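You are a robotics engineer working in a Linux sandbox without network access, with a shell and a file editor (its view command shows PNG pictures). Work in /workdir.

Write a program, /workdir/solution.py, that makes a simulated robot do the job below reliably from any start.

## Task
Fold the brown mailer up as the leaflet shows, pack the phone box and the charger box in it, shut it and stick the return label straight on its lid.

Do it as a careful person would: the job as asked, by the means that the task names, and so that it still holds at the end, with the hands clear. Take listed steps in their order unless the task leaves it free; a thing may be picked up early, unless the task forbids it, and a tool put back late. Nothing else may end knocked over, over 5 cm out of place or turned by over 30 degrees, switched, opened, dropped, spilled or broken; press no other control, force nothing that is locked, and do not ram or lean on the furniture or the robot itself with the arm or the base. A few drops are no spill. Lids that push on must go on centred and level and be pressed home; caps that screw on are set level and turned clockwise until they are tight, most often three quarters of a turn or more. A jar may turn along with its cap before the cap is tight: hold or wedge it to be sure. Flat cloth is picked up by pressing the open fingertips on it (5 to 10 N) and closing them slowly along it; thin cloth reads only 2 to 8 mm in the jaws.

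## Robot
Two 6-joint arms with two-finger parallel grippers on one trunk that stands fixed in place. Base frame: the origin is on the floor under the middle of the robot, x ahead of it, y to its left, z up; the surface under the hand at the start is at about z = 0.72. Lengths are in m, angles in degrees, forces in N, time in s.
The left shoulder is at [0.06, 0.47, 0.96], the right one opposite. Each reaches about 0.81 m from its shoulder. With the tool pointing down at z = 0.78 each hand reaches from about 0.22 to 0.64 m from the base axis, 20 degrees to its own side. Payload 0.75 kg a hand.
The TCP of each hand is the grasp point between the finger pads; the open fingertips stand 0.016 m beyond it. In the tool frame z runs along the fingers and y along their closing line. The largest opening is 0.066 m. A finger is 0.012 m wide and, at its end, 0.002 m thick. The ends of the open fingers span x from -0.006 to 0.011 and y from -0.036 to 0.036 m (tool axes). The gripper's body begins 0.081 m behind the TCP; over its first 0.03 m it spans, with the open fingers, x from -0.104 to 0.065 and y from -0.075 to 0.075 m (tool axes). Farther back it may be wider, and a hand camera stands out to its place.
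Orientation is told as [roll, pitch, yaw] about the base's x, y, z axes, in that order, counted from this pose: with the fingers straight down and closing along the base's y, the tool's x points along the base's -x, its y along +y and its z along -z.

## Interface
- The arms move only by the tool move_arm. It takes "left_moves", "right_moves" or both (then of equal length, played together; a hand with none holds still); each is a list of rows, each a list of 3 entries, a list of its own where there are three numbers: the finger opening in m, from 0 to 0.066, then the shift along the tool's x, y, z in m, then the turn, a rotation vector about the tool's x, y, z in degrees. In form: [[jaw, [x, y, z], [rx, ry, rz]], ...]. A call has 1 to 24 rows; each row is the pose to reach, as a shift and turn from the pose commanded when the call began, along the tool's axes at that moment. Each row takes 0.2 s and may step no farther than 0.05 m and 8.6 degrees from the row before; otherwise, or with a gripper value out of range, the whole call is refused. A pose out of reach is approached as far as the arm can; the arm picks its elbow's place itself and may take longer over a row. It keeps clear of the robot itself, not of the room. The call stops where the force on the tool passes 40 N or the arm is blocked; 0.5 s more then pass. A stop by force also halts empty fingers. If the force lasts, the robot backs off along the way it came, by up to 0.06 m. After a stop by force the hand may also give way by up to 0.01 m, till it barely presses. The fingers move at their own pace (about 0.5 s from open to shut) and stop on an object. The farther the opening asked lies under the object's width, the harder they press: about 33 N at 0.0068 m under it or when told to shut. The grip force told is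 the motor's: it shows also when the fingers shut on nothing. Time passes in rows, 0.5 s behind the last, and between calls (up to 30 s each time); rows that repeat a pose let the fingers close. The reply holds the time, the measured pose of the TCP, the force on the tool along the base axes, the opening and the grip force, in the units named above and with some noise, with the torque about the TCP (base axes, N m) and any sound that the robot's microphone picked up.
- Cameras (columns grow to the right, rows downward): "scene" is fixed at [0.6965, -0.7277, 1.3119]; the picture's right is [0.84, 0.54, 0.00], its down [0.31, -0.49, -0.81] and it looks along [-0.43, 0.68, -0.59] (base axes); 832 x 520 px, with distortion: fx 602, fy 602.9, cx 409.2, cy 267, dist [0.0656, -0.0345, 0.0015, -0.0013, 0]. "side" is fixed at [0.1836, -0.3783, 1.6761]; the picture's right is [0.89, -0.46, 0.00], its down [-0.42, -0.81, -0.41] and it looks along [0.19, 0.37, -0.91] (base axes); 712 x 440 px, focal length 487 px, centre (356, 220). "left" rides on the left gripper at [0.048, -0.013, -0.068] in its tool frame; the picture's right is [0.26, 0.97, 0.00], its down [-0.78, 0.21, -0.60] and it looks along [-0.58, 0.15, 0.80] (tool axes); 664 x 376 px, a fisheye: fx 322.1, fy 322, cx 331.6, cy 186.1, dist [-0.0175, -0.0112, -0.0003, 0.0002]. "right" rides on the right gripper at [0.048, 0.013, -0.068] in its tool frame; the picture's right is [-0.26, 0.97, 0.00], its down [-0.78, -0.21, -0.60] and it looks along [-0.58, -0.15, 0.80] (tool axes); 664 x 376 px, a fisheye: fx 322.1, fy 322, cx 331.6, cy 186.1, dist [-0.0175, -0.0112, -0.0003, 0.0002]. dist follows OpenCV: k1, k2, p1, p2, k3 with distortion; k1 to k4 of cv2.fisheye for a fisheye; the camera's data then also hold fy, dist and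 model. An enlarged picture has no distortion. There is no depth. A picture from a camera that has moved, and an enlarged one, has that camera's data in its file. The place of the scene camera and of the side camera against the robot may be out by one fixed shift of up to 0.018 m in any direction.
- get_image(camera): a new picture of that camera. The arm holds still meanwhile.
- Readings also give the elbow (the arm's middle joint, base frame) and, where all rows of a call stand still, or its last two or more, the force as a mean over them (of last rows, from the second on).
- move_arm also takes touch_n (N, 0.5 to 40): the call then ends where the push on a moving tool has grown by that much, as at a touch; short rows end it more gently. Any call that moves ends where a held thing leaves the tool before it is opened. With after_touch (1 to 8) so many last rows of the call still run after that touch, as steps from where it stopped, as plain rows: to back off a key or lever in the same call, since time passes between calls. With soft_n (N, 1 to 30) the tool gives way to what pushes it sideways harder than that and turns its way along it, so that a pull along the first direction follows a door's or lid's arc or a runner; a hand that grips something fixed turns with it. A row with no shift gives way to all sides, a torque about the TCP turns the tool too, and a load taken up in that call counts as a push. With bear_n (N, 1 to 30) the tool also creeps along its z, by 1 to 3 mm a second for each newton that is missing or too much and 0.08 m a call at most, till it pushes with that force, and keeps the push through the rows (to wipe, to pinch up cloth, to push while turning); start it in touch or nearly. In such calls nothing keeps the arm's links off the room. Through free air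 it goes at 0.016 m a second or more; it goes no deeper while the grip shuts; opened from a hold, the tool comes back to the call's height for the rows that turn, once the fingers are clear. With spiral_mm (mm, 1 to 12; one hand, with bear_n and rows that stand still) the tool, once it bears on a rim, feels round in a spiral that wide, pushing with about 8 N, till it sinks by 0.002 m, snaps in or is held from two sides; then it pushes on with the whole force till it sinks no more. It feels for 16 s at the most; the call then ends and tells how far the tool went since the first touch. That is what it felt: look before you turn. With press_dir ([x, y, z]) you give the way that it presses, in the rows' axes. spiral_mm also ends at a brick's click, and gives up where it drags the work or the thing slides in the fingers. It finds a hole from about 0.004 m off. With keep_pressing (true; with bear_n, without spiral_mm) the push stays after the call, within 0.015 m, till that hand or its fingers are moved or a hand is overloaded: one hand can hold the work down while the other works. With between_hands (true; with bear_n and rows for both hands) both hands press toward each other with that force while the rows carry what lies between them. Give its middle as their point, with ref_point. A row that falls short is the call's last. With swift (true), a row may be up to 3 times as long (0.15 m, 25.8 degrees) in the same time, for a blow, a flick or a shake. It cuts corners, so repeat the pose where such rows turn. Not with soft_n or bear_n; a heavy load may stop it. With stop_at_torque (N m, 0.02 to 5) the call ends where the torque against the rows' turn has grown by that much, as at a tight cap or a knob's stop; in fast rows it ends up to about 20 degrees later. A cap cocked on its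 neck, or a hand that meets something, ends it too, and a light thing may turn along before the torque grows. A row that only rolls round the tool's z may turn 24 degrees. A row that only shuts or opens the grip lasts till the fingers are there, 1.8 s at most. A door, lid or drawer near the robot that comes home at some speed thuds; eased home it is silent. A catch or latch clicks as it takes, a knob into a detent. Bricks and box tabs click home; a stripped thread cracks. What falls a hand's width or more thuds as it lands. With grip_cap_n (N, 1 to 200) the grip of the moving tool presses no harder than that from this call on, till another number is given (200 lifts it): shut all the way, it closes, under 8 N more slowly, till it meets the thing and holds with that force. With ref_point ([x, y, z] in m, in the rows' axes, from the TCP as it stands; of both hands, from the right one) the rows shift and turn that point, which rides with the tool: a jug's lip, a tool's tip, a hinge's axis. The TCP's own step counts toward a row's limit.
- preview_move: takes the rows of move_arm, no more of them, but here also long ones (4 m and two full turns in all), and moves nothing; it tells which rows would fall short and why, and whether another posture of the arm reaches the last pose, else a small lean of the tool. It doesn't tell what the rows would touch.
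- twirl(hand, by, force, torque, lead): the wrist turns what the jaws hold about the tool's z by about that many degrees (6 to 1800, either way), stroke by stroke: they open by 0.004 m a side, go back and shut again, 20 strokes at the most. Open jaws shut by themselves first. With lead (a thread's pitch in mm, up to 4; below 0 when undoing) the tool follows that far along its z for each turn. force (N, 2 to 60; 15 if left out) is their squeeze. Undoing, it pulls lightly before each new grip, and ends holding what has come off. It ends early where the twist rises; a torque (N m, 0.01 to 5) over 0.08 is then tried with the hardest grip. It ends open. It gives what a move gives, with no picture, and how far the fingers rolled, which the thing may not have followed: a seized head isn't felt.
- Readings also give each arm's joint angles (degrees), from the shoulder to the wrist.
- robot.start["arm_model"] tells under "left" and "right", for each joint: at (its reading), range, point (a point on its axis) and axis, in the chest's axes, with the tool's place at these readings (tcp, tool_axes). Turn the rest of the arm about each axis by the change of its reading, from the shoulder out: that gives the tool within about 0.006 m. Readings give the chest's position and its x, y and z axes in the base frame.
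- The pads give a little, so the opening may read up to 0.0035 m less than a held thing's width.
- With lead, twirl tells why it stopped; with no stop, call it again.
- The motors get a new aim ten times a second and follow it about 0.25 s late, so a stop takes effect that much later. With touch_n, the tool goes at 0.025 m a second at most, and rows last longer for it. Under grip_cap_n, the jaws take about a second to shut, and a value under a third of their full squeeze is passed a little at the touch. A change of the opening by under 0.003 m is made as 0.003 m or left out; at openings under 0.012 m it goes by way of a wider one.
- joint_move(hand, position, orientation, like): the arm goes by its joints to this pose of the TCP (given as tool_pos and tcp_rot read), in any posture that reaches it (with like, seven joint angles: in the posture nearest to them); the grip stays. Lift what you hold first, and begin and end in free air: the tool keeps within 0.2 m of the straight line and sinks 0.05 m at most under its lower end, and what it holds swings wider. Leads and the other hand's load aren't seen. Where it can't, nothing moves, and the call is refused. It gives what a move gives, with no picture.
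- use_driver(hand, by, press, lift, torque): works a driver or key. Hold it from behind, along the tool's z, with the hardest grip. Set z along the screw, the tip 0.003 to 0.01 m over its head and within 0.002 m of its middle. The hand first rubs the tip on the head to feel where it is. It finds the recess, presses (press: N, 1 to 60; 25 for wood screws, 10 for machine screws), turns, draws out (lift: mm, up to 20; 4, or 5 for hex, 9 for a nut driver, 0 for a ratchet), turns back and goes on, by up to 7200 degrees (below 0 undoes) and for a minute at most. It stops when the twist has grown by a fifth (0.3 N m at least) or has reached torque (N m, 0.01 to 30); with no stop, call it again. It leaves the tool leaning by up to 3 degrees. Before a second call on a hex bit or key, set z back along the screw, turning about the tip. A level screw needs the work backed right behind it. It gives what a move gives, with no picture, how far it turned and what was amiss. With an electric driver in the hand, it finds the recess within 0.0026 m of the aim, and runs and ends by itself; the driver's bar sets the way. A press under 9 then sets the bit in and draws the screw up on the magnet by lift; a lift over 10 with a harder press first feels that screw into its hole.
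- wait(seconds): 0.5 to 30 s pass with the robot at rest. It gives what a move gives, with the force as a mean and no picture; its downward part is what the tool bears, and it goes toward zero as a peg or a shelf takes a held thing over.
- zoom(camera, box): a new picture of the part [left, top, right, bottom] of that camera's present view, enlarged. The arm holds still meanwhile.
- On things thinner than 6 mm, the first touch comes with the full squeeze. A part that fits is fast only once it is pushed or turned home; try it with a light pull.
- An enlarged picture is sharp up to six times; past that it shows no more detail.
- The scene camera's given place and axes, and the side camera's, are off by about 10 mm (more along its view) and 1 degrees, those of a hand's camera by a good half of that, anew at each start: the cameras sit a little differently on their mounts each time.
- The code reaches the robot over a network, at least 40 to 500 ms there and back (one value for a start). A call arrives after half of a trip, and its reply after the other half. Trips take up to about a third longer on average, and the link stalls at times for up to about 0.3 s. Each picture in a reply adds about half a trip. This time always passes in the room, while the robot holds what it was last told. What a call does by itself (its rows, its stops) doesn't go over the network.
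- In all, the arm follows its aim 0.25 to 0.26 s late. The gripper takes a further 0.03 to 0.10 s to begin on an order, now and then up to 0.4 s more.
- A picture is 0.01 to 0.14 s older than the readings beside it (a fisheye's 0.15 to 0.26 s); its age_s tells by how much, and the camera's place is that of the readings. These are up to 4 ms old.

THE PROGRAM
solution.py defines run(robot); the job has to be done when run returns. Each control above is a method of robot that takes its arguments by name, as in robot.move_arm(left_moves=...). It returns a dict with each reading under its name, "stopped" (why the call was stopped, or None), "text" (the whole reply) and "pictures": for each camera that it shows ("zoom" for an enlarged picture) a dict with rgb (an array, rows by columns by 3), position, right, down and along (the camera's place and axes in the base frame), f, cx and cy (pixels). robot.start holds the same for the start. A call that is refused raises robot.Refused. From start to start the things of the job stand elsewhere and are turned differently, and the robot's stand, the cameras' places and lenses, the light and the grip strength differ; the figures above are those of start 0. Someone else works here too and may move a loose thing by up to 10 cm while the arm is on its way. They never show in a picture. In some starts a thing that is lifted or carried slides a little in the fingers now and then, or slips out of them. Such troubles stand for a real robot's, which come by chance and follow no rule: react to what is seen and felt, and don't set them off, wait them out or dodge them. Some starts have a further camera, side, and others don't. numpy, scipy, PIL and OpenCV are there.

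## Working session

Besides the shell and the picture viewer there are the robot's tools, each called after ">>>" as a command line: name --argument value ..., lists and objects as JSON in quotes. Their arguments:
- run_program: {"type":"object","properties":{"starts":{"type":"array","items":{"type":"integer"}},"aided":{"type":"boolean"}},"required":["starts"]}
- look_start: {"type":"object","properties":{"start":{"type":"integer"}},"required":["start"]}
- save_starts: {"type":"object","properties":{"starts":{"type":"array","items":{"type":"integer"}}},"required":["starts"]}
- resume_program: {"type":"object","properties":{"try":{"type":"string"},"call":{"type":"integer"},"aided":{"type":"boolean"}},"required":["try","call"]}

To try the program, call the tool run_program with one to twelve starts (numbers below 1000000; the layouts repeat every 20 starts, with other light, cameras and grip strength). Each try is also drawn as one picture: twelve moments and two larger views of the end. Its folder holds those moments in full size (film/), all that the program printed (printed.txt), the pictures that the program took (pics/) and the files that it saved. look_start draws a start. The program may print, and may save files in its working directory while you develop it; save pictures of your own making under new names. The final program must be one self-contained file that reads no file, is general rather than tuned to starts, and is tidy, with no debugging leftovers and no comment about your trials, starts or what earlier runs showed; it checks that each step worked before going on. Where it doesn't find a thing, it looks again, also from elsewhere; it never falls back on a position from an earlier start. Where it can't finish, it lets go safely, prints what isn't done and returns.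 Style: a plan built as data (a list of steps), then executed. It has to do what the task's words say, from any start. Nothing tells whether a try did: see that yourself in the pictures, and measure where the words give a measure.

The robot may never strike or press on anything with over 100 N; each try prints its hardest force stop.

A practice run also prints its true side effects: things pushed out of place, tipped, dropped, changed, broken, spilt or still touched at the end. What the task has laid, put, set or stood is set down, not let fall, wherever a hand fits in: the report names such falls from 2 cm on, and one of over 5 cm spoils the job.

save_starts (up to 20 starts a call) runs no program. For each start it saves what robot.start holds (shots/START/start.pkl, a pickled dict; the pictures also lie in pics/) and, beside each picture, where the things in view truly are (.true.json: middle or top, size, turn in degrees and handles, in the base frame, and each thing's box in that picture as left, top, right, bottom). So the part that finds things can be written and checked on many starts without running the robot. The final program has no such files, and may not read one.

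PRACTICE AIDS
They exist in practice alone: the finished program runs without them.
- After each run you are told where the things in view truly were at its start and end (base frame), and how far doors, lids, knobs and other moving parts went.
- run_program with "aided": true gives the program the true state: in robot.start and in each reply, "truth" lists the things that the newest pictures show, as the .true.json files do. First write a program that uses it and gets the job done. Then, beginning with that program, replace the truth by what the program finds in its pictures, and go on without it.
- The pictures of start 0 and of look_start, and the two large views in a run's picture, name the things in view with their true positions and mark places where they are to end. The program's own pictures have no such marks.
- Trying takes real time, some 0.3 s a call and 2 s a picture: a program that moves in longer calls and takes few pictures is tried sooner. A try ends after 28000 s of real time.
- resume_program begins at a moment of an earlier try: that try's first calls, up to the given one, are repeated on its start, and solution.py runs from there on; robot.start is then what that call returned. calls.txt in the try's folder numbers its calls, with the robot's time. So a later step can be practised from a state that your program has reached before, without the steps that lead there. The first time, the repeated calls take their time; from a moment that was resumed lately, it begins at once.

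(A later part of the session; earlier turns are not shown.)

```bash
cd /workdir/src; cat c_model.py f_strokes.py
```

```text
# ---------------------------------------------------------------- the mailer

CARD = 2.8
Panel = namedtuple('Panel', 'parent hinge axis outline')


def cut_blank():
    """The panels of the flat blank, each after its parent."""
    def whole(half):
        return half + [(u, -v) for u, v in half[::-1]]

    notch = [(-104.2, 1), (-105.5, 5.5), (-109.2, 9.3), (-114.7, 11.2)]
    tuck = [(225.1, 82.5), (255.5, 82.5), (264.2, 80.9), (271.3, 76), (276.1, 69.1), (277.9, 61)]
    ear = [(59.6, 94.9), (112.9, 94.9), (111, 121.9), (97.1, 146.5), (63.7, 146.5), (59.6, 142.7)]
    wing = [(117.8, 87.2), (218.6, 87.2), (200.7, 136.7), (164.2, 136.7), (153, 130.4),
            (138.5, 120.4), (128.1, 110.5), (122, 102.3), (118.6, 94.6)]
    outer = [(56.5, 98.2), (57.8, 104), (57.8, 157.3)]
    top = [(53.6, 157.3), (53.4, 164.1)]
    inner = [(53.4, 164.1), (50.5, 220.2), (41, 220.2), (38.2, 222.9), (20.7, 222.9), (18.2, 220.2)]
    outer, top, inner = (p + [(-u, v) for u, v in p[::-1]] for p in (outer, top, inner))
    panels = {'base': (None, (0, 0), (0, 0), whole([(-56.5, 98.2), (56.5, 98.2)])),
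              'front': ('base', (-56.5, 0), (0, 1), whole(notch + [(-114.7, 94.9), (-56.5, 94.9)])),
              'back': ('base', (56.5, 0), (0, -1), whole([(56.5, 94.9), (115.3, 94.9)])),
              'lid': ('back', (115.3, 0), (0, -1), whole([(115.3, 87.2), (225.1, 87.2)])),
              'tuck': ('lid', (225.1, 0), (0, -1), whole(tuck))}
    for tag, side in (('L', 1), ('R', -1)):
        for name, parent, hinge, outline in (
                ('front_ear', 'front', 94.9, [(-u, v) for u, v in ear]),
                ('back_ear', 'back', 94.9, ear), ('wing', 'lid', 87.2, wing),
                ('outer', 'base', 98.2, outer), ('top', 'outer' + tag, 157.3, top),
                ('inner', 'top' + tag, 164.1, inner)):
            panels[name + tag] = (parent, (0, side * hinge), (side, 0), np.multiply(outline, (1, side)))
    return {name: Panel(parent, np.r_[hinge, 0.], np.r_[axis, 0.], np.array(outline, float))
            for name, (parent, hinge, axis, outline) in panels.items()}


PANELS = cut_blank()
SLOTS = [np.array([(17.6, 89.2), (41.4, 89.2), (41.4, 93.7), (17.6, 93.7)]) * (a, b)
         for a in (1, -1) for b in (1, -1)]


def fold(angles):
    """For each panel, the pose that takes the flat blank's mid-plane to the mailer's frame."""
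    frames = {'base': pose([0, 0, CARD / 2])}
    for name, panel in PANELS.items():
        if panel.parent:
            R = rot(panel.axis * rad(angles.get(name, 0.)))
            frames[name] = frames[panel.parent] @ pose(panel.hinge - R @ panel.hinge, R)
    return frames


def along(outline, step):
    """Points along a closed outline, and the outward normal at each."""
    points, normals = [], []
    turning = np.sign(cv2.contourArea(np.float32(outline), oriented=True))
    for a, b in zip(outline, np.roll(outline, -1, 0)):
        count = max(1, round(norm(b - a) / step))
        points += [a + (b - a) * (i + 0.5) / count for i in range(count)]
        normals += [turning * unit(b - a)[::-1] * (1, -1)] * count
    return tuple(np.c_[p, np.zeros(len(p))] for p in (points, normals))


# ---------------------------------------------------------------- strokes

class Way:
    """A waypoint of the left hand in the mailer's frame; the right hand takes its mirror image.

    The tip of one finger (1 or -1; 0 for the middle between them) lies at p when the fingers
    are jaw apart. grip is the opening asked for, push the force that the tip is to exert, and
    skew a shift for the right hand alone.
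    """

    def __init__(self, p, R, jaw=0, finger=0, grip=None, push=(0, 0, 0), skew=0):
        self.p, self.R, self.jaw, self.finger = np.array(p, float), R, jaw, finger
        self.grip, self.push, self.skew = jaw if grip is None else grip, push, skew

    def but(self, shift=(0, 0, 0), back=0, jaw=None, **changes):
        way = Way(self.p + shift - back * self.R[:, 2], self.R, self.jaw, self.finger, self.grip, skew=self.skew)
        if jaw is not None:
            way.jaw = way.grip = jaw
        vars(way).update(changes)
        return way

    def offset(self, side):
        return TIP + [0, side * self.finger * (self.jaw / 2 + 1) / 1e3, 0]

    def pose(self, side):
        M, p = (MIRROR, self.p + self.skew) if side < 0 else (np.eye(3), self.p)
        return at_tip(M @ p / 1e3, M @ self.R @ M, self.offset(side))


Move = namedtuple('Move', 'who verb ways options')
OWN, OTHER, BOTH = (1,), (-1,), (1, -1)
LOOKOUT = Way((0, 250, 170), lean(0, 0, 270), 66)
HOLD_FLAT = Way((35, 25, 2.8), lean(0, 25) @ rz(-np.pi / 2), 50)
HOLD_BASE = Way((-12, 25, 3.2), lean(-4, 22, 200))
HOLD_WALL = Way((-15, 95.5, 61.5), lean(0, 36))


def move(verb, *ways, who=OWN, **options):
    return [Move(who, verb, ways, options)]


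def perch(way):
    """Where a hand turns to a waypoint's orientation, clear of everything."""
    return Way((-15, 195, 145), way.R, way.grip)


def reach(*ways, who=OWN, flip=False):
    return (move('turn', perch(ways[0]), who=who, flip=flip)
            + move('go', *ways, who=who, step=25, hold=1) + move('settle', who=who))


def leave(*ways, who=OWN):
    return move('go', *ways, perch(ways[-1]), who=who, step=30) + move('relax', who=who)


def press(way, force, who=OWN):
    return (reach(way.but((0, 10, 95)), way.but((0, 0, 7)), who=who)
            + move('go', way, way.but(push=(0, 0, -force)), who=who, step=4, hold=1))


def release(way, who=OWN):
    return move('go', way, way.but((0, 0, 12)), who=who, step=10) + leave(way.but((0, 10, 95)), who=who)


def held(stroke, hold, force):
    """A stroke during which the other hand holds the mailer down."""
    return stroke[:1] + press(hold, force, OTHER) + stroke[1:] + release(hold, OTHER)


def tow_holds(angles):
    """Ways to set a fingertip of each hand on the mailer for towing, the best one first."""
    def point(tag, flat):
        if angles['top' + tag] > 60:
            return np.array([-15, 95.5, 61.5])
        return np.array([-10, flat if angles['outer' + tag] < 10 else 55, 3.])

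    if angles['lid'] > 45:
        return [Way((-15, 70, 61), lean(0, 16))]
    if angles['back'] < 20:
        return [Way((u, 65, 3), lean(0, 16)) for u in (90, 25, 150)]
    return [Way(point('L', left), lean(-4, slope, 270), skew=point('R', right) - point('L', left))
            for left, right, slope in ((125, 125, 16), (125, 55, 16), (110, 110, 24), (55, 125, 16))]


def on_panel(name, point, **angles):
    """A point of the flat blank, and its panel's axes, with the mailer folded to these angles."""
    frame = fold(angles)[name]
    return apply(frame, point), frame[:3, :3]


def pinch_stroke(u, edge, top=30, spin=0):
    """One fingertip bears on the card while the other takes a flap by its edge and raises it."""
    finger = 1 if spin else -1
    ways = [Way((u, edge - 62, CARD), lean(0, -a, spin), 61 - 5 * (a / 50) ** 2, finger, push=(0, 0, -9))
            for a in (-2.4, 0, 3, 7, 12, 18, 24, 30, 36) if a <= top]
    end = ways[-1].but(jaw=66)
    return (press(ways[0].but(jaw=66), 9) + move('pinch', *ways)
            + move('go', end.but((0, 0, 12)), step=5, grip_cap_n=200) + leave(end.but((0, 15, 90))))


# The wall's angle, its ear's bend, and how far the hand is turned toward the wall's top.
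WALL_KEYS = {'front': ((45, 36, 26), (70, 20, 42), (90, 0, 47), (105, -7, 47), (120, -13, 47),
                       (135, -18, 47), (152, -26, 47), (164, -33, 47)),
             'back': ((45, 26, 24), (70, 12, 30), (90, 0, 30), (105, -5, 30), (120, -12, 30),
                      (135, -19, 30), (152, -28, 30), (164, -36, 30))}


def ear_grip(wall, angle, bend, turn):
    sign = 1 if wall == 'back' else -1
    wrist = np.array([sign * np.sin(rad(turn)), np.cos(rad(turn)), 0])
    p, R = on_panel(wall + '_earL', np.array([sign * 86, 120, -2.4]) - 6 * wrist,
                    **{wall: angle, wall + '_earL': bend})
    return Way(p, R @ tool(wrist, -UP), 3, 1, grip=0)


def take_flat_wall(wall, turn):
    """Slide a finger under a wall's raised ear, grip the ear and start the wall upward."""
    grip = ear_grip(wall, 0, 46, turn)
    out = unit(-grip.R[:, 2] * [1, 1, 0])
    under = [Way(grip.p * [1, 1, 0] + out * d + UP * z, grip.R, 66, 1) for d, z in ((43, 4.5), (35, 2.5), (5, 4))]
    rising = ear_grip(wall, 20, 44 if wall == 'front' else 39, turn + (WALL_KEYS[wall][0][2] - turn) / 3)
    return (reach(under[0].but((0, 0, 60)), under[0], flip=wall == 'back') + move('go', *under[1:], step=8)
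            + move('go', grip.but(grip=3), step=5) + move('go', grip, hold=3) + move('feel', least=0.5, most=6),
            move('go', rising, *[ear_grip(wall, *key) for key in WALL_KEYS[wall][:2]], step=8, turn=5))


def take_standing_wall(wall, angle, bend):
    """Grip the ear of a wall that is part of the way up."""
    grip = ear_grip(wall, angle, bend, WALL_KEYS[wall][1][2])
    open_ = grip.but(jaw=36, finger=0)
    return (reach(open_.but(back=50), open_, flip=wall == 'back') + move('go', grip, hold=4)
            + move('feel', least=0.5, most=6), [])


def wall_stroke(wall, take, rise, further=False):
    """Take a wall by its ear, bend it well past upright and let the crease set."""
    over = [ear_grip(wall, *key) for key in WALL_KEYS[wall][2:None if further else -1]]
    free = over[0].but(jaw=30, finger=0)
    let_go = release(HOLD_FLAT, OTHER)
    return (take[:1] + press(HOLD_FLAT, 12, OTHER) + take[1:] + (let_go if wall == 'back' else []) + rise
            + move('go', *over, step=8, turn=5, hold=2) + 2 * move('dwell', seconds=20)
            + move('go', *over[-2::-1], step=8, turn=6) + move('go', free, hold=2) + leave(free.but(back=50))
            + (let_go if wall == 'front' else []))


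# The sweeping fingertip (u, v, z) and the opening, on the way in and on the way out.
EAR_KEYS = {'back': (((60, 131, 26, 8), (41, 127, 29, 22), (28, 116, 33, 38), (22, 100, 37, 47), (23, 86, 33, 47),
                      (30, 74, 26, 35), (40, 66, 22, 24), (47, 65, 21, 16)),
                     ((43, 65, 21, 16), (37, 66, 22, 21), (27, 74, 24, 29), (21, 84, 26, 32), (21, 94, 28, 46))),
            'front': (((62, 131, 22, 8), (41, 127, 26, 22), (28, 116, 31, 38), (22, 100, 36, 48), (23, 86, 33, 48),
                       (30, 74, 26, 33), (41, 67, 22, 18), (48, 65, 22, 11)),
                      ((41, 65, 22, 11), (34, 67, 22, 18), (26, 74, 24, 26), (21, 84, 26, 31), (21, 94, 28, 46)))}


def ear_stroke(wall, angle, bend):
    """One finger sweeps an ear round and squeezes it to its wall; the other backs the wall."""
    sign = 1 if wall == 'back' else -1
    corner = on_panel(wall + '_earL', (sign * 100, 146.5, 0), **{wall: angle, wall + '_earL': min(bend, 0)})[0]

    def way(u, v, z, jaw, slant=0.):
        wrist = (slant - 0.24, 0.8, 0.55) if wall == 'back' else (slant, 0.7, 0.7)
        return Way((sign * u, v, z), tool(wrist, np.array([1., 0, 0])), jaw, -sign)

    inward, outward = EAR_KEYS[wall]
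    first = way(max(abs(corner[0]), 58) + 23, 134, 28, 4, 0.16)
    return (reach(first.but(back=50), first, flip=True)
            + move('go', way(*inward[0], 0.07), *[way(*key) for key in inward[1:]], step=10, hold=2)
            + move('go', *[way(*key) for key in outward], step=12) + leave(way(*outward[-1]).but(back=70)))


# The rolling fingertip (v, z), the hand's lean, the opening, and the force outward and downward.
ROLL_KEYS = ((172, 74, 42, 54, 0, 0), (146, 70, 42, 54, 0, 0), (114, 80, 42, 54, 0, 0), (84, 79, 38, 54, 0, 2),
             (75, 65, 30, 50, 0, 5), (70, 56, 22, 44, 0, 7), (68, 45, 15, 38, 0, 7), (68, 34, 10, 32, 0, 7),
             (71, 22, 2, 30, 1, 2), (79, 19, -4, 26, 3, -2), (89, 18, -7, 23, 4, -1), (90, 13, -7, 23, 3, 4))


def side_stroke():
    """Lift a side from underneath, then roll its inner wall over and down to the slots."""
    u, R = -28, lean(8, 45, 180)
    under = [Way((u, v, z), R, 50, -1) for v, z in ((232, 4.5), (226, 2.5), (206, 4))]
    lift = [Way((u, 98 + r * np.cos(rad(a)), r * np.sin(rad(a))), R, 50, -1)
            for a, r in ((15, 105), (35, 103), (55, 102), (75, 100), (95, 97), (112, 92), (122, 88))]
    roll = [Way((u, v, z), lean(9, slope, 180), jaw, 1, push=(0, out, -down))
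            for v, z, slope, jaw, out, down in ROLL_KEYS]
    free = roll[-1].but((0, -12, 0), jaw=42, R=lean(9, 0, 180))
    return (reach(under[0].but((0, 0, 60)), under[0], flip=True) + move('go', *under[1:], step=5)
            + move('go', *lift, step=15, hold=1) + move('go', *lift[-2:2:-1], step=20)
            + move('go', lift[3].but(back=50), roll[0].but(back=10), roll[0], hold=1)
            + move('go', *roll[1:3], step=10) + move('go', *roll[3:-4], step=6)
            + sum((move('go', way, step=4, hold=3) for way in roll[-4:]), []) + move('go', free, step=4, hold=2)
            + leave(free.but((0, 0, 75)), free.but((0, 40, 105), R=R)))


def seat_stroke(force=25):
    """Press on a rolled wall so that its tabs click home."""
    way = Way((-24, 89.5, 62), lean(-6, 3, 270))
    return press(way, force) + move('dwell', seconds=1) + release(way)


def pick_stroke(R):
    """Grip a box that lies on the table, in a frame under its middle."""
    way = Way((0, 0, 4 + 33 * abs(R[2, 1])), R, 66)
    return (move('go', way.but((0, 0, 30)), step=20, hold=1) + move('settle') + move('go', way, step=8, hold=1)
            + move('settle') + move('go', way.but(grip=0), hold=4))


def put_stroke(way):
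    """Set the box in the hand down inside the mailer."""
    beside, above = (way.but(p=np.array(p, float)) for p in ((-30, 215, 110), (-20, 0, 110)))
    opening = way.jaw + 6
    free = way.but(jaw=opening)
    holding = move('feel', least=way.jaw - 6, most=way.jaw + 4)
    return (move('turn', beside, flip=False) + holding + move('go', above, way.but(back=65), step=15, hold=1)
            + move('settle') + holding + move('go', way.but(back=6), step=8, hold=1) + move('settle')
            + move('go', way, step=3, hold=1) + move('go', free, hold=3) + move('go', free.but(back=60), step=10)
            + move('go', above.but(jaw=opening), beside.but(jaw=opening), step=30) + move('relax'))


# For each box: where it is put, gripped across its width or, turned by a quarter, across its length.
PUTS = {'phone': [Way((8, 0, 10), lean(-12, 0, 270), 58, grip=0)],
        'charger': [Way((-3, 0, 25), lean(-5, 0, 270), 40, grip=0), Way((2, 0, 26), lean(-9, 0, 270), 56, grip=0)]}


def wing_grip(lid, wing, jaw=3, grip=0):
    p, R = on_panel('wingL', (195.3, 115.2, 0), back=88, lid=lid, wingL=wing)
    return Way(p, R @ tool((np.cos(rad(8)), np.sin(rad(8)), 0), -UP), jaw, grip=grip)


def on_lid(lid, R, r=88, v=45):
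    return Way(on_panel('lid', (115.3 + r, v, -2.5), back=91, lid=lid)[0], R)


def wing_stroke():
    """Fold both wings in, and lower the lid until the side walls hold them."""
    open_, off, R = wing_grip(0, 0, 50, 50), wing_grip(45, 93, 16, 16), lean(8, 28, 270)

    def let_go(who):
        return (move('go', off, who=who, hold=2) + move('go', off.but(back=25), who=who, step=10)
                + move('go', off.but((0, 25, 50), back=25), who=who, step=20) + move('relax', who=who))

    return (move('turn', open_.but((0, 25, 0), back=90), who=BOTH, flip=False)
            + move('go', open_.but(back=30), open_, who=BOTH, step=15, hold=1) + move('settle', who=BOTH)
            + move('go', wing_grip(0, 0), who=BOTH, hold=5) + move('feel', who=BOTH, least=0.5, most=6)
            + move('go', *[wing_grip(0, a) for a in range(16, 97, 16)], who=BOTH, step=8, turn=6, hold=1)
            + move('go', *[wing_grip(a, 96) for a in range(9, 46, 9)], who=BOTH, step=8, turn=4, hold=2)
            + let_go(OWN) + move('go', on_lid(45, R).but((5, 70, 60)), on_lid(45, R).but((15, 0, 15)), step=20, hold=1)
            + move('go', on_lid(45, R), step=6, hold=1) + let_go(OTHER)
            + move('go', off.but((0, 110, 60), back=25), who=OTHER)
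            + move('go', *[on_lid(a, R) for a in (55, 65, 75, 88)], step=6, hold=2)
            + move('go', on_lid(75, R), on_lid(62, R), step=8) + leave(on_lid(62, R).but((0, 10, 60))))


def tuck_grip(lid, tuck, jaw=3, grip=0):
    p, R = on_panel('tuck', (253.1, 72, 0), back=91, lid=lid, tuck=tuck)
    return Way(p, R @ tool((0, 1, 0), UP), jaw, grip=grip)


def crease_stroke(lid=65, tuck=0, dwell=8):
    """Take the tuck flap from the side and bend it past square."""
    open_, free = tuck_grip(lid, tuck, 44, 44), tuck_grip(44, 62, 14, 14)
    keys = [key for key in ((54, 22), (44, 45), (37, 68), (34, 90), (34, 110)) if key[1] > tuck + 10]
    return (reach(open_.but((0, 0, 25), back=70), open_.but(back=30), open_, flip=True)
            + move('go', tuck_grip(lid, tuck), hold=5) + move('feel', least=0.5, most=6)
            + move('go', *[tuck_grip(*key) for key in keys], step=6, turn=5, hold=1) + move('dwell', seconds=dwell)
            + move('go', tuck_grip(40, 80), tuck_grip(44, 62), step=6, turn=5) + move('go', free, hold=3)
            + move('go', free.but(back=25), step=8) + leave(free.but((0, 0, 25), back=70)))


def corner_grip(lid, tuck, jaw, push, s, v=-42):
    """One fingertip on the tuck flap, s from its crease, and the other on the lid."""
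    p = on_panel('tuck', (225.1 + s, v, -2.5), back=91, lid=lid, tuck=tuck)[0]
    hinge = on_lid(lid, DOWN, 0, v).p
    d = unit(on_lid(lid, DOWN, 50, v).p - hinge)
    foot = (p - hinge) @ d
    q = hinge + d * (foot - np.sqrt(jaw ** 2 - norm(p - hinge) ** 2 + foot ** 2))
    return Way(p, lean(-deg(np.arctan2(q[2] - p[2], q[0] - p[0])), 24, 270), jaw, -1, push=(push, 0, 0))


def tuck_stroke():
    """Squeeze the tuck flap under the lid and steer its edge in behind the front wall."""
    ways = [corner_grip(*key) for key in (
        (46, 58, 66, 0, 40), (50, 76, 66, .5, 42), (52, 92, 62, 1, 42), (53, 108, 56, 1.5, 40),
        (53, 122, 50, 2, 38), (59, 119, 48, 1.5, 33), (65, 114, 48, 1, 28), (70, 108, 50, 1, 24))]
    free = ways[-1].but((-8, 0, 3), jaw=66)
    return (reach(ways[0].but((0, 60, 50)), ways[0].but((0, 0, 15)))
            + move('go', *ways[:5], step=5, turn=4, hold=2) + move('settle')
            + move('go', *ways[5:], step=4, turn=3, hold=2) + move('relax')
            + move('go', free, step=5, hold=1) + leave(free.but((0, 0, 55)), free.but((0, 80, 65))))


def shut_stroke(force=15):
    """Press the lid down."""
    ways = [on_lid(a, lean(0, 14, 270), v=0) for a in (66, 70, 80, 89)]
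    return (reach(ways[0].but((0, 20, 55)), ways[0].but((0, 0, 15))) + move('go', *ways[1:], step=5, hold=1)
            + move('go', ways[-1].but(push=(0, 0, -force)), hold=3) + release(ways[-1]))


def label_grip(p, turn, slope, jaw):
    """The label's near end, at p, between fingers that lie one above the other.

    The hand is turned from the label's axis by turn, and then holds it nearer to that side.
    """
    R = ry(rad(slope)) @ rx(rad(max(0, turn - 60) / 3)) @ tool((-np.cos(rad(turn)), np.sin(rad(turn)), 0), -UP)
    return Way(np.add(p, (0, turn / 4.5, 0)), R, jaw)


def aside(way, distance):
    """A waypoint drawn back, on the level, from the label."""
    return way.but(-distance * unit(way.R[:, 2] * [1, 1, 0]))


def peel_stroke(turn, slope, flip):
    """Take the label by the end that overhangs the feeder, in a frame under the label's middle."""
    way = label_grip((-31, 0, 74), turn, slope, 28)
    before = aside(way, 26).but((0, 0, 4))
    return (move('turn', before.but((0, 0, 80)), flip=flip) + move('go', before, step=15, hold=1) + move('settle')
            + move('go', way, step=8, hold=1) + move('settle') + move('go', way.but(jaw=0), hold=5)
            + move('go', way.but((0, 0, 25), jaw=0), step=5) + move('go', way.but((0, 0, 95), jaw=0), step=15))


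def stick_stroke(turn, flip, v=22):
    """Lay the label on the lid, far end first; the other hand pins it while the fingers slide out."""
    ways = [label_grip((u, v, 61 + max(z, turn / 4.5)), turn, slope, 0) for u, z, slope in (
        (-15, 75, 38), (-15, 50, 38), (-19, 40, 37), (-24, 28, 35), (-28, 16, 33), (-30, 10, 32))]
    pin, free = Way((22, -v, 61), lean(12, 25, 270)), ways[-1].but(jaw=10)
    return (move('turn', ways[0].but((0, 0, 25)), flip=flip) + move('go', *ways[:2], step=12, hold=1) + move('settle')
            + move('go', *ways[2:], step=4, hold=1) + press(pin, 9, OTHER) + move('go', free, hold=4)
            + move('go', aside(free, 24), step=3, hold=1) + move('go', aside(free, 28).but((0, 0, 70)), step=15)
            + release(pin, OTHER))


def smooth_stroke(v=22):
    """Dab the label down all over with both fingertips."""
    dabs = [Way((0, v + across, 61), lean(0, 15, 270), jaw) for jaw, across in ((18, 15), (18, -15), (58, -15), (58, 15))]
    stroke = reach(dabs[0].but((0, 0, 60)), dabs[0].but((0, 0, 8)))
    for dab in dabs:
        stroke += move('go', dab.but((0, 0, 8)), dab, dab.but(push=(0, 0, -10)), step=6, hold=2)
        stroke += move('go', dab, dab.but((0, 0, 10)), step=8)
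    return stroke + leave(dabs[-1].but((0, 0, 70)))
```

```bash
cd /workdir/src; cat d_vision.py e_calib.py g_room.py
```

```text
# ---------------------------------------------------------------- seeing

class View:
    """A picture, and the joint angles of the arm that took it."""

    def __init__(self, camera, arm=None):
        self.camera, self.arm, self.q = camera, arm, arm and arm.q
        self.as_read = camera_pose(camera)

    def pose(self, calibration=None):
        if self.arm is None:
            return self.as_read
        c = self.arm.calibration if calibration is None else calibration
        return self.arm.error(self.q, c) @ self.as_read @ twist(c[:6])


GRID=0.004; GX=np.arange(0.0,0.8,GRID); GY=np.arange(-0.6,0.6,GRID)
def overhead(view,z=TABLE,gx=GX,gy=GY):
    c=view.camera; P=np.stack(np.broadcast_arrays(gx[:,None],gy[None,:],z),-1); u=project(c,view.pose(),P); H,W=c['rgb'].shape[:2]
    ok=(u[...,0]>2)&(u[...,0]<W-3)&(u[...,1]>2)&(u[...,1]<H-3)
    return sample(c['rgb'],u).astype(np.float32),ok
def find_blank(views):
    E=0
    for view in views:
        im,ok=overhead(view); v=im.mean(2); ch=(im[...,0]-im[...,2])/(im[...,0]+im[...,2]+20)
        lit=ok&(v>0.55*np.percentile(v[ok],75)); E=E+np.where(ok&(ch>0.13)&(v>40),1.,np.where(lit&(ch<0.1),-1.,0))
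    E=np.float32(np.clip(E,-1,1)); E=cv2.copyMakeBorder(E,80,80,80,80,cv2.BORDER_CONSTANT,value=0); best=(-1e9,)
    for a in range(-60,61,3):
        m=np.zeros((161,161),np.uint8)
        for p in PANELS.values(): cv2.fillPoly(m,[np.int32((np.array(p[3])/1e3@rz(rad(a))[:2,:2].T/GRID+80)[:,::-1].round())],1)
        t=np.float32(2.*m-cv2.dilate(m,np.ones((13,13),np.uint8))); sc=cv2.matchTemplate(E,t,cv2.TM_CCORR)/np.abs(t).sum()
        i,j=np.unravel_index(np.argmax(sc),sc.shape)
        if sc[i,j]>best[0]: best=(sc[i,j],GX[i],GY[j],a)
    return planar(best[1],best[2],rad(best[3]))
def flat_edges(step=0.004):
    polys=[np.float32(p[3])/1e3 for p in PANELS.values()]; out=[]; SL=[p/1e3 for p in SLOTS]
    ins=lambda q:any(cv2.pointPolygonTest(p,(float(q[0]),float(q[1])),False)>=0 for p in polys) and not any(cv2.pointPolygonTest(np.float32(p),(float(q[0]),float(q[1])),False)>0 for p in SL)
    for p in polys+SL:
        for a,b in zip(p,np.roll(p,-1,0)):
            L=np.linalg.norm(b-a); k=int(round(L/step)); t=(b-a)/L
            for i in range(k):
                q=a+(b-a)*(i+.5)/k
                for n in(np.array([t[1],-t[0]]),np.array([-t[1],t[0]])):
                    if ins(q-n*0.001) and not ins(q+n*0.001) and not ins(q+n*0.0035): out.append(np.r_[q,CARD/1e3,n,0])
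    return np.array(out)
FLAT=flat_edges()
def fit_flat(c,B,T0,sig=(0.02,0.1),radii=(40,25,15,8,5,3,3)):
    im=c['rgb'].astype(np.float32); br=cv2.GaussianBlur(im[...,0]-im[...,2],(0,0),0.8); gr=cv2.GaussianBlur(im.mean(2),(0,0),1.); H,W=br.shape
    P=apply(B,FLAT[:,:3]); N=FLAT[:,3:]@B[:3,:3].T; x=np.zeros(6)
    for rr in radii:
        T=T0@twist(x); u=project(c,T,P); t=project(c,T,P+np.cross(N,[0,0,1])*1e-3)-u; n=np.c_[t[:,1],-t[:,0]]; n/=np.linalg.norm(n,axis=1)[:,None]
        n*=np.sign(((project(c,T,P+N*1e-3)-u)*n).sum(1))[:,None]
        s=np.arange(-rr-1,rr+1.01,0.5); pr=sample(br,u[:,None]+s[None,:,None]*n[:,None]); g=pr[:,:-2]-pr[:,2:]
        k=np.clip(np.argmax(g*(1-0.3*np.abs(s[1:-1])/rr),1),1,g.shape[1]-2); i=np.arange(len(k))
        d=s[1:-1][k]+0.25*np.clip((g[i,k+1]-g[i,k-1])/np.maximum(2*g[i,k]-g[i,k+1]-g[i,k-1],1e-3),-1,1); e=u+d[:,None]*n
        gi=sample(gr,e[:,None]-3*n[:,None])[:,0]; go=sample(gr,e[:,None]+np.array([2,3,4,6.])[None,:,None]*n[:,None]).max(1)
        ok=(g[i,k]>5)&(go>0.55*gi)&(e[:,0]>4)&(e[:,0]<W-5)&(e[:,1]>4)&(e[:,1]<H-5)&(sample(br,e[:,None]-3*n[:,None])[:,0]>20)
        if ok.sum()<10: return None,0,0
        f=lambda x:np.r_[((project(c,T0@twist(x),P[ok])-e[ok])*n[ok]).sum(1),x[:3]/sig[0],x[3:]/sig[1]]
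        x=least_squares(f,x,loss='cauchy',f_scale=max(0.5,rr/5),max_nfev=10,x_scale=[.01]*3+[.05]*3).x
    r=f(x)[:-6]; return T0@twist(x),int((abs(r)<1).sum()),float(np.median(abs(r)))
# ---------------------------------------------------------------- calibration on the flat blank

EXPECTED_ERROR = np.r_[[0.006] * 3, [0.012] * 6, 0.02, 0.02, 0.04, [0.002] * 3, [0.0015] * 3, [0.002] * 3]
# Fingertips, the azimuth that the hand points toward, its tilt and its roll.
SURVEY = (((0.34, 0.25, 0.89), -90, 0, 0), ((0.29, 0.05, 0.90), 0, 0, 0), ((0.33, 0.10, 0.85), -20, -12, -40),
          ((0.40, 0.13, 0.85), -70, 15, -70), ((0.33, 0.17, 0.85), -90, 0, 0), ((0.33, 0.08, 0.82), -90, 25, 25),
          ((0.32, 0.06, 0.83), -50, 30, 150), ((0.30, 0.06, 0.82), -30, 25, 20))


def survey_poses(side, y):
    for (x, out, z), azimuth, tilt, roll in SURVEY:
        R = rz(rad(azimuth * side)) @ ry(-rad(tilt)) @ DOWN @ rz(rad(roll * side))
        yield at_tip([x, out * side + y * (0.5 if y * side < 0 else 1), z], R)


def calibrate(arms, sightings, box):
    """Fit both arms' errors and the blank's pose to (view, camera pose on the blank) pairs.

    Returns the blank's pose and the miss (m) that is left for each view.
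    """
    def unpack(x):
        return pose(box[:3, 3] + x[:3], rz(x[3]) @ box[:3, :3]), {1: x[4:25], -1: x[25:]}

    def misses(x):
        at, calibration = unpack(x)
        errors = [inv(at @ seen) @ view.pose(calibration[view.arm.side]) for view, seen in sightings]
        return np.array([np.r_[apply(E, UP / 10) - UP / 10, 0.15 * rotvec(E[:3, :3])] for E in errors])

    scale = np.r_[[0.003] * 4, EXPECTED_ERROR, EXPECTED_ERROR]
    x = least_squares(lambda x: np.r_[misses(x).ravel() / 0.0004, x[2] / 0.003, x[4:] / scale[4:]],
                      np.r_[np.zeros(4), arms[1].calibration, arms[-1].calibration],
                      loss='soft_l1', f_scale=2.5, x_scale=scale, max_nfev=15).x
    at, calibration = unpack(x)
    for side, arm in arms.items():
        arm.calibration = calibration[side]
    return at, np.abs(misses(x)).max(1)


# ---------------------------------------------------------------- room for the strokes

# Solids of the hand, from (x0, x1, y0, y1) at one distance behind the fingertips to the next.
FINGER = (((-2.5, 7.5, 0, 2), 0), ((-9, 14, 1.5, 11.5), 25), ((-22, 25, 4.5, 31), 75), ((-22, 25, 6, 41), 97))
HAND_BODY = ((((-20, 20, -62, 62), 95), ((-20, 20, -62, 62), 115)),
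             (((-32, 32, -32, 32), 115), ((-32, 32, -32, 32), 240)),
             (((-110, -60, -22, 22), 110), ((-110, -25, -22, 22), 155)),
             (((35, 65, -30, 30), 82), ((25, 65, -30, 30), 115)))
PLATFORM_X, PLATFORM_TOP = 0.178, 117       # the robot's own stand
FAR_X = 0.615                               # the work stays on this side of the leaflets
CARD_ALLOWANCE = 10                         # the card may come this much nearer to a thing than a hand
CELL, CELLS = 5, 241


def skin(sections, step=9):
    """Points on the surface of a solid, in the tool frame (mm)."""
    points = []
    for (a, near), (b, far) in zip(sections, sections[1:]):
        for t in np.linspace(0, 1, int((far - near) / step) + 2):
            x0, x1, y0, y1 = np.add(a, t * np.subtract(b, a))
            corners = np.array([(x0, y0), (x1, y0), (x1, y1), (x0, y1)])
            ring = np.r_[along(corners, step)[0], np.c_[corners, np.zeros(4)]]
            points.append(ring + [0, 0, 16 - near - t * (far - near)])
    return np.vstack(points)


FINGER_SKIN, BODY_SKIN = skin(FINGER), np.vstack([skin(part) for part in HAND_BODY])


def hand_points(T, jaw):
    finger = FINGER_SKIN + [0, jaw / 2, 0]
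    return apply(T, np.vstack([finger, finger * [1, -1, 1], BODY_SKIN]) / 1e3)


def card_points(angles):
    frames = fold(angles)
    return np.vstack([apply(frames[name], along(panel.outline, 8)[0]) for name, panel in PANELS.items()])


class Thing(namedtuple('Thing', 'pose size')):
    """A block: the pose of its top's middle, and its length, width and height."""

    def corners(self):
        return apply(self.pose, np.array([(1, 1, 0), (-1, 1, 0), (-1, -1, 0), (1, -1, 0)]) * self.size / 2)

    def rim(self):
        return np.r_[along(self.corners()[:, :2], 0.012)[0][:, :2], self.pose[None, :2, 3]]

    def height(self):
        return (self.pose[2, 3] - TABLE) * 1e3


class Sweep:
    """The space that a stroke takes up, in the mailer's frame, and the arms' ways through it."""

    def __init__(self, stroke, side, angles):
        self.card = card_points(angles) if angles is not None else np.zeros((0, 3))
        self.legs, points = [], []
        for hand in (1, -1):
            last = None
            for who, verb, ways, options in stroke:
                if hand * side not in who:
                    continue
                if verb == 'turn':
                    last = None
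                    self.legs.append((hand, options['flip'], []))
                for way in ways:
                    T = pose(UP * way.push[2] / 1e3) @ way.pose(hand)
                    count = int(max(np.divide(apart(last[0], T), (0.012, 8)))) + 1 if last else 1
                    for t in np.arange(1, count + 1) / count:
                        at, jaw = (blend(last[0], T, t), last[1] + t * (way.jaw - last[1])) if last else (T, way.jaw)
                        points.append(hand_points(at, jaw) * 1e3)
                        if t == 1 or round(t * count) % 3 == 0:
                            self.legs[-1][2].append(at)
                    last = T, way.jaw
        self.points, self.maps = np.vstack(points), {}
        everything = np.r_[self.card, self.points]
        self.hulls = [cv2.convexHull(np.float32(np.r_[p[p[:, 2] < height, :2], [[0, 0]]]))[:, 0]
                      for p, height in ((self.points, PLATFORM_TOP), (everything, 80), (everything, 18))]

    def distances(self, height):
        """A map of the distance (mm) to the nearest swept point below a height."""
        height = round(height)
        if height not in self.maps:
            maps = []
            for points in (self.card, self.points):
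                cells = np.clip(points[points[:, 2] < height, :2] / CELL + CELLS / 2, 0, CELLS - 1).astype(int)
                taken = np.zeros((CELLS, CELLS), np.uint8)
                taken[cells[:, 0], cells[:, 1]] = 1
                taken = cv2.morphologyEx(taken, cv2.MORPH_CLOSE, np.ones((3, 3), np.uint8))
                for outline in cv2.findContours(taken, cv2.RETR_EXTERNAL, cv2.CHAIN_APPROX_SIMPLE)[0]:
                    cv2.fillPoly(taken, [outline], 1)
                outside, inside = (cv2.distanceTransform(m, cv2.DIST_L2, 5) for m in (1 - taken, taken))
                maps.append((np.minimum(outside, CELLS) - inside - 0.5) * CELL)
            self.maps[height] = np.minimum(maps[0] + CARD_ALLOWANCE, maps[1])
        return self.maps[height]

    def clearance(self, places, things):
        """The gap (mm) to the nearest thing for each place (x, y, yaw) of the mailer."""
        x, y, c, s = places[:, :1], places[:, 1:2], np.cos(places[:, 2:]), np.sin(places[:, 2:])
        gap = np.full(len(places), 99.)
        for thing in things:
            dx, dy = thing.rim()[:, 0] - x, thing.rim()[:, 1] - y
            u, v = (np.clip(w * 1e3 / CELL + CELLS / 2, 0, CELLS - 1).astype(int)
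                    for w in (c * dx + s * dy, c * dy - s * dx))
            gap = np.minimum(gap, self.distances(thing.height() + 9)[u, v].min(1))
        return gap

    def margins(self, places, right_y):
        """The gaps (mm) left to the robot's stand, to the far limit and to the things on the right."""
        def extent(hull, axis):
            yaw = places[:, 2:] - axis * np.pi / 2
            return places[:, axis, None] * 1e3 + np.cos(yaw) * hull[:, 0] - np.sin(yaw) * hull[:, 1]

        return np.c_[extent(self.hulls[0], 0).min(1) - PLATFORM_X * 1e3,
                     FAR_X * 1e3 - extent(self.hulls[1], 0).max(1), extent(self.hulls[2], 1).min(1) - right_y * 1e3]

    def leeway(self, place, arms):
        """The least leeway (degrees) of the arms' joints with the mailer at this place."""
        box, least = planar(*place), 99
        for hand, flip, poses in self.legs:
            q = postures(hand, box @ poses[0])[flip]
            to_read = inv(arms[hand].error(q)) @ box
            for T in poses:
                q = ik(hand, to_read @ T, q)
                least = min(least, leeway(q))
            if least < 0:
                break
        return least


PLACES = np.array([(x, y, rad(yaw)) for x in np.arange(0.27, 0.451, 0.005)
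                   for y in np.arange(-0.16, 0.161, 0.01) for yaw in range(-24, 25, 4)])


def span(places, place):
    """How far places lie from another, in mm, a degree counting as two."""
    return norm((places - place) * (1e3, 1e3, 2 * deg(1)), axis=-1)


def shortfall(value, wanted):
    """A cost that begins where a margin is less than wanted, and rises steeply once none is left."""
    return np.maximum(wanted - value, 0) + 10 * np.maximum(-value, 0)


class Planner:
    """Chooses where on the table the mailer lies for a stroke, and how it is towed there."""

    def __init__(self, arms, things, right_y):
        self.arms, self.things, self.right_y = arms, things, right_y

    def crowding(self, sweep, places):
        return (2 * shortfall(sweep.clearance(places, self.things), 22)
                + shortfall(sweep.margins(places, self.right_y), 6) @ (3, 1, 1))

    def strain(self, sweep, place):
        return 4 * shortfall(sweep.leeway(place, self.arms), 7)

    def cost(self, sweep, place, ideal):
        return self.crowding(sweep, place[None])[0] + self.strain(sweep, place) + 0.15 * span(place, ideal)

    def tow(self, tows, start, end):
        """The cost and the index of the best way to tow the mailer from start to end."""
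        path = np.linspace(start, end, 8)
        costs = []
        for sweep in tows:
            margins = sweep.margins(path, self.right_y)
            gaps = np.c_[sweep.clearance(path, self.things) - 12, margins[:, 1:]]
            costs.append(3 * np.maximum(np.minimum(gaps[0], 0) - gaps.min(0), 0).sum()
                         + 3 * shortfall(margins[:, 0].min(), 2)
                         + 4 * shortfall(min(sweep.leeway(place, self.arms) for place in (start, end)), 3))
            if costs[-1] == 0:
                break
        return min(costs), int(np.argmin(costs))

    def best(self, sweeps, tows, now, ideal, fee):
        """The cheapest (cost, index of the sweep, place, index of the tow); a tow costs a fee."""
        best = min((self.cost(sweep, now, ideal) + 6 * k, k, now, None) for k, sweep in enumerate(sweeps))
        travel = 0.15 * span(PLACES, ideal) + 0.04 * span(PLACES, now) + fee
        for k, sweep in enumerate(sweeps):
            costs = self.crowding(sweep, PLACES) + travel + 6 * k
            tried = []
            for i in np.argsort(costs):
                if costs[i] >= best[0] or len(tried) > 400:
                    break
                if any(span(PLACES[i], place) < min(excess / 4, 30) for place, excess in tried):
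                    continue
                cost = costs[i] + self.strain(sweep, PLACES[i])
                if cost < best[0]:
                    extra, tow = self.tow(tows, now, PLACES[i])
                    cost += extra
                    if cost < best[0]:
                        best = cost, k, PLACES[i], tow
                tried.append((PLACES[i], cost - best[0]))
        return best
```

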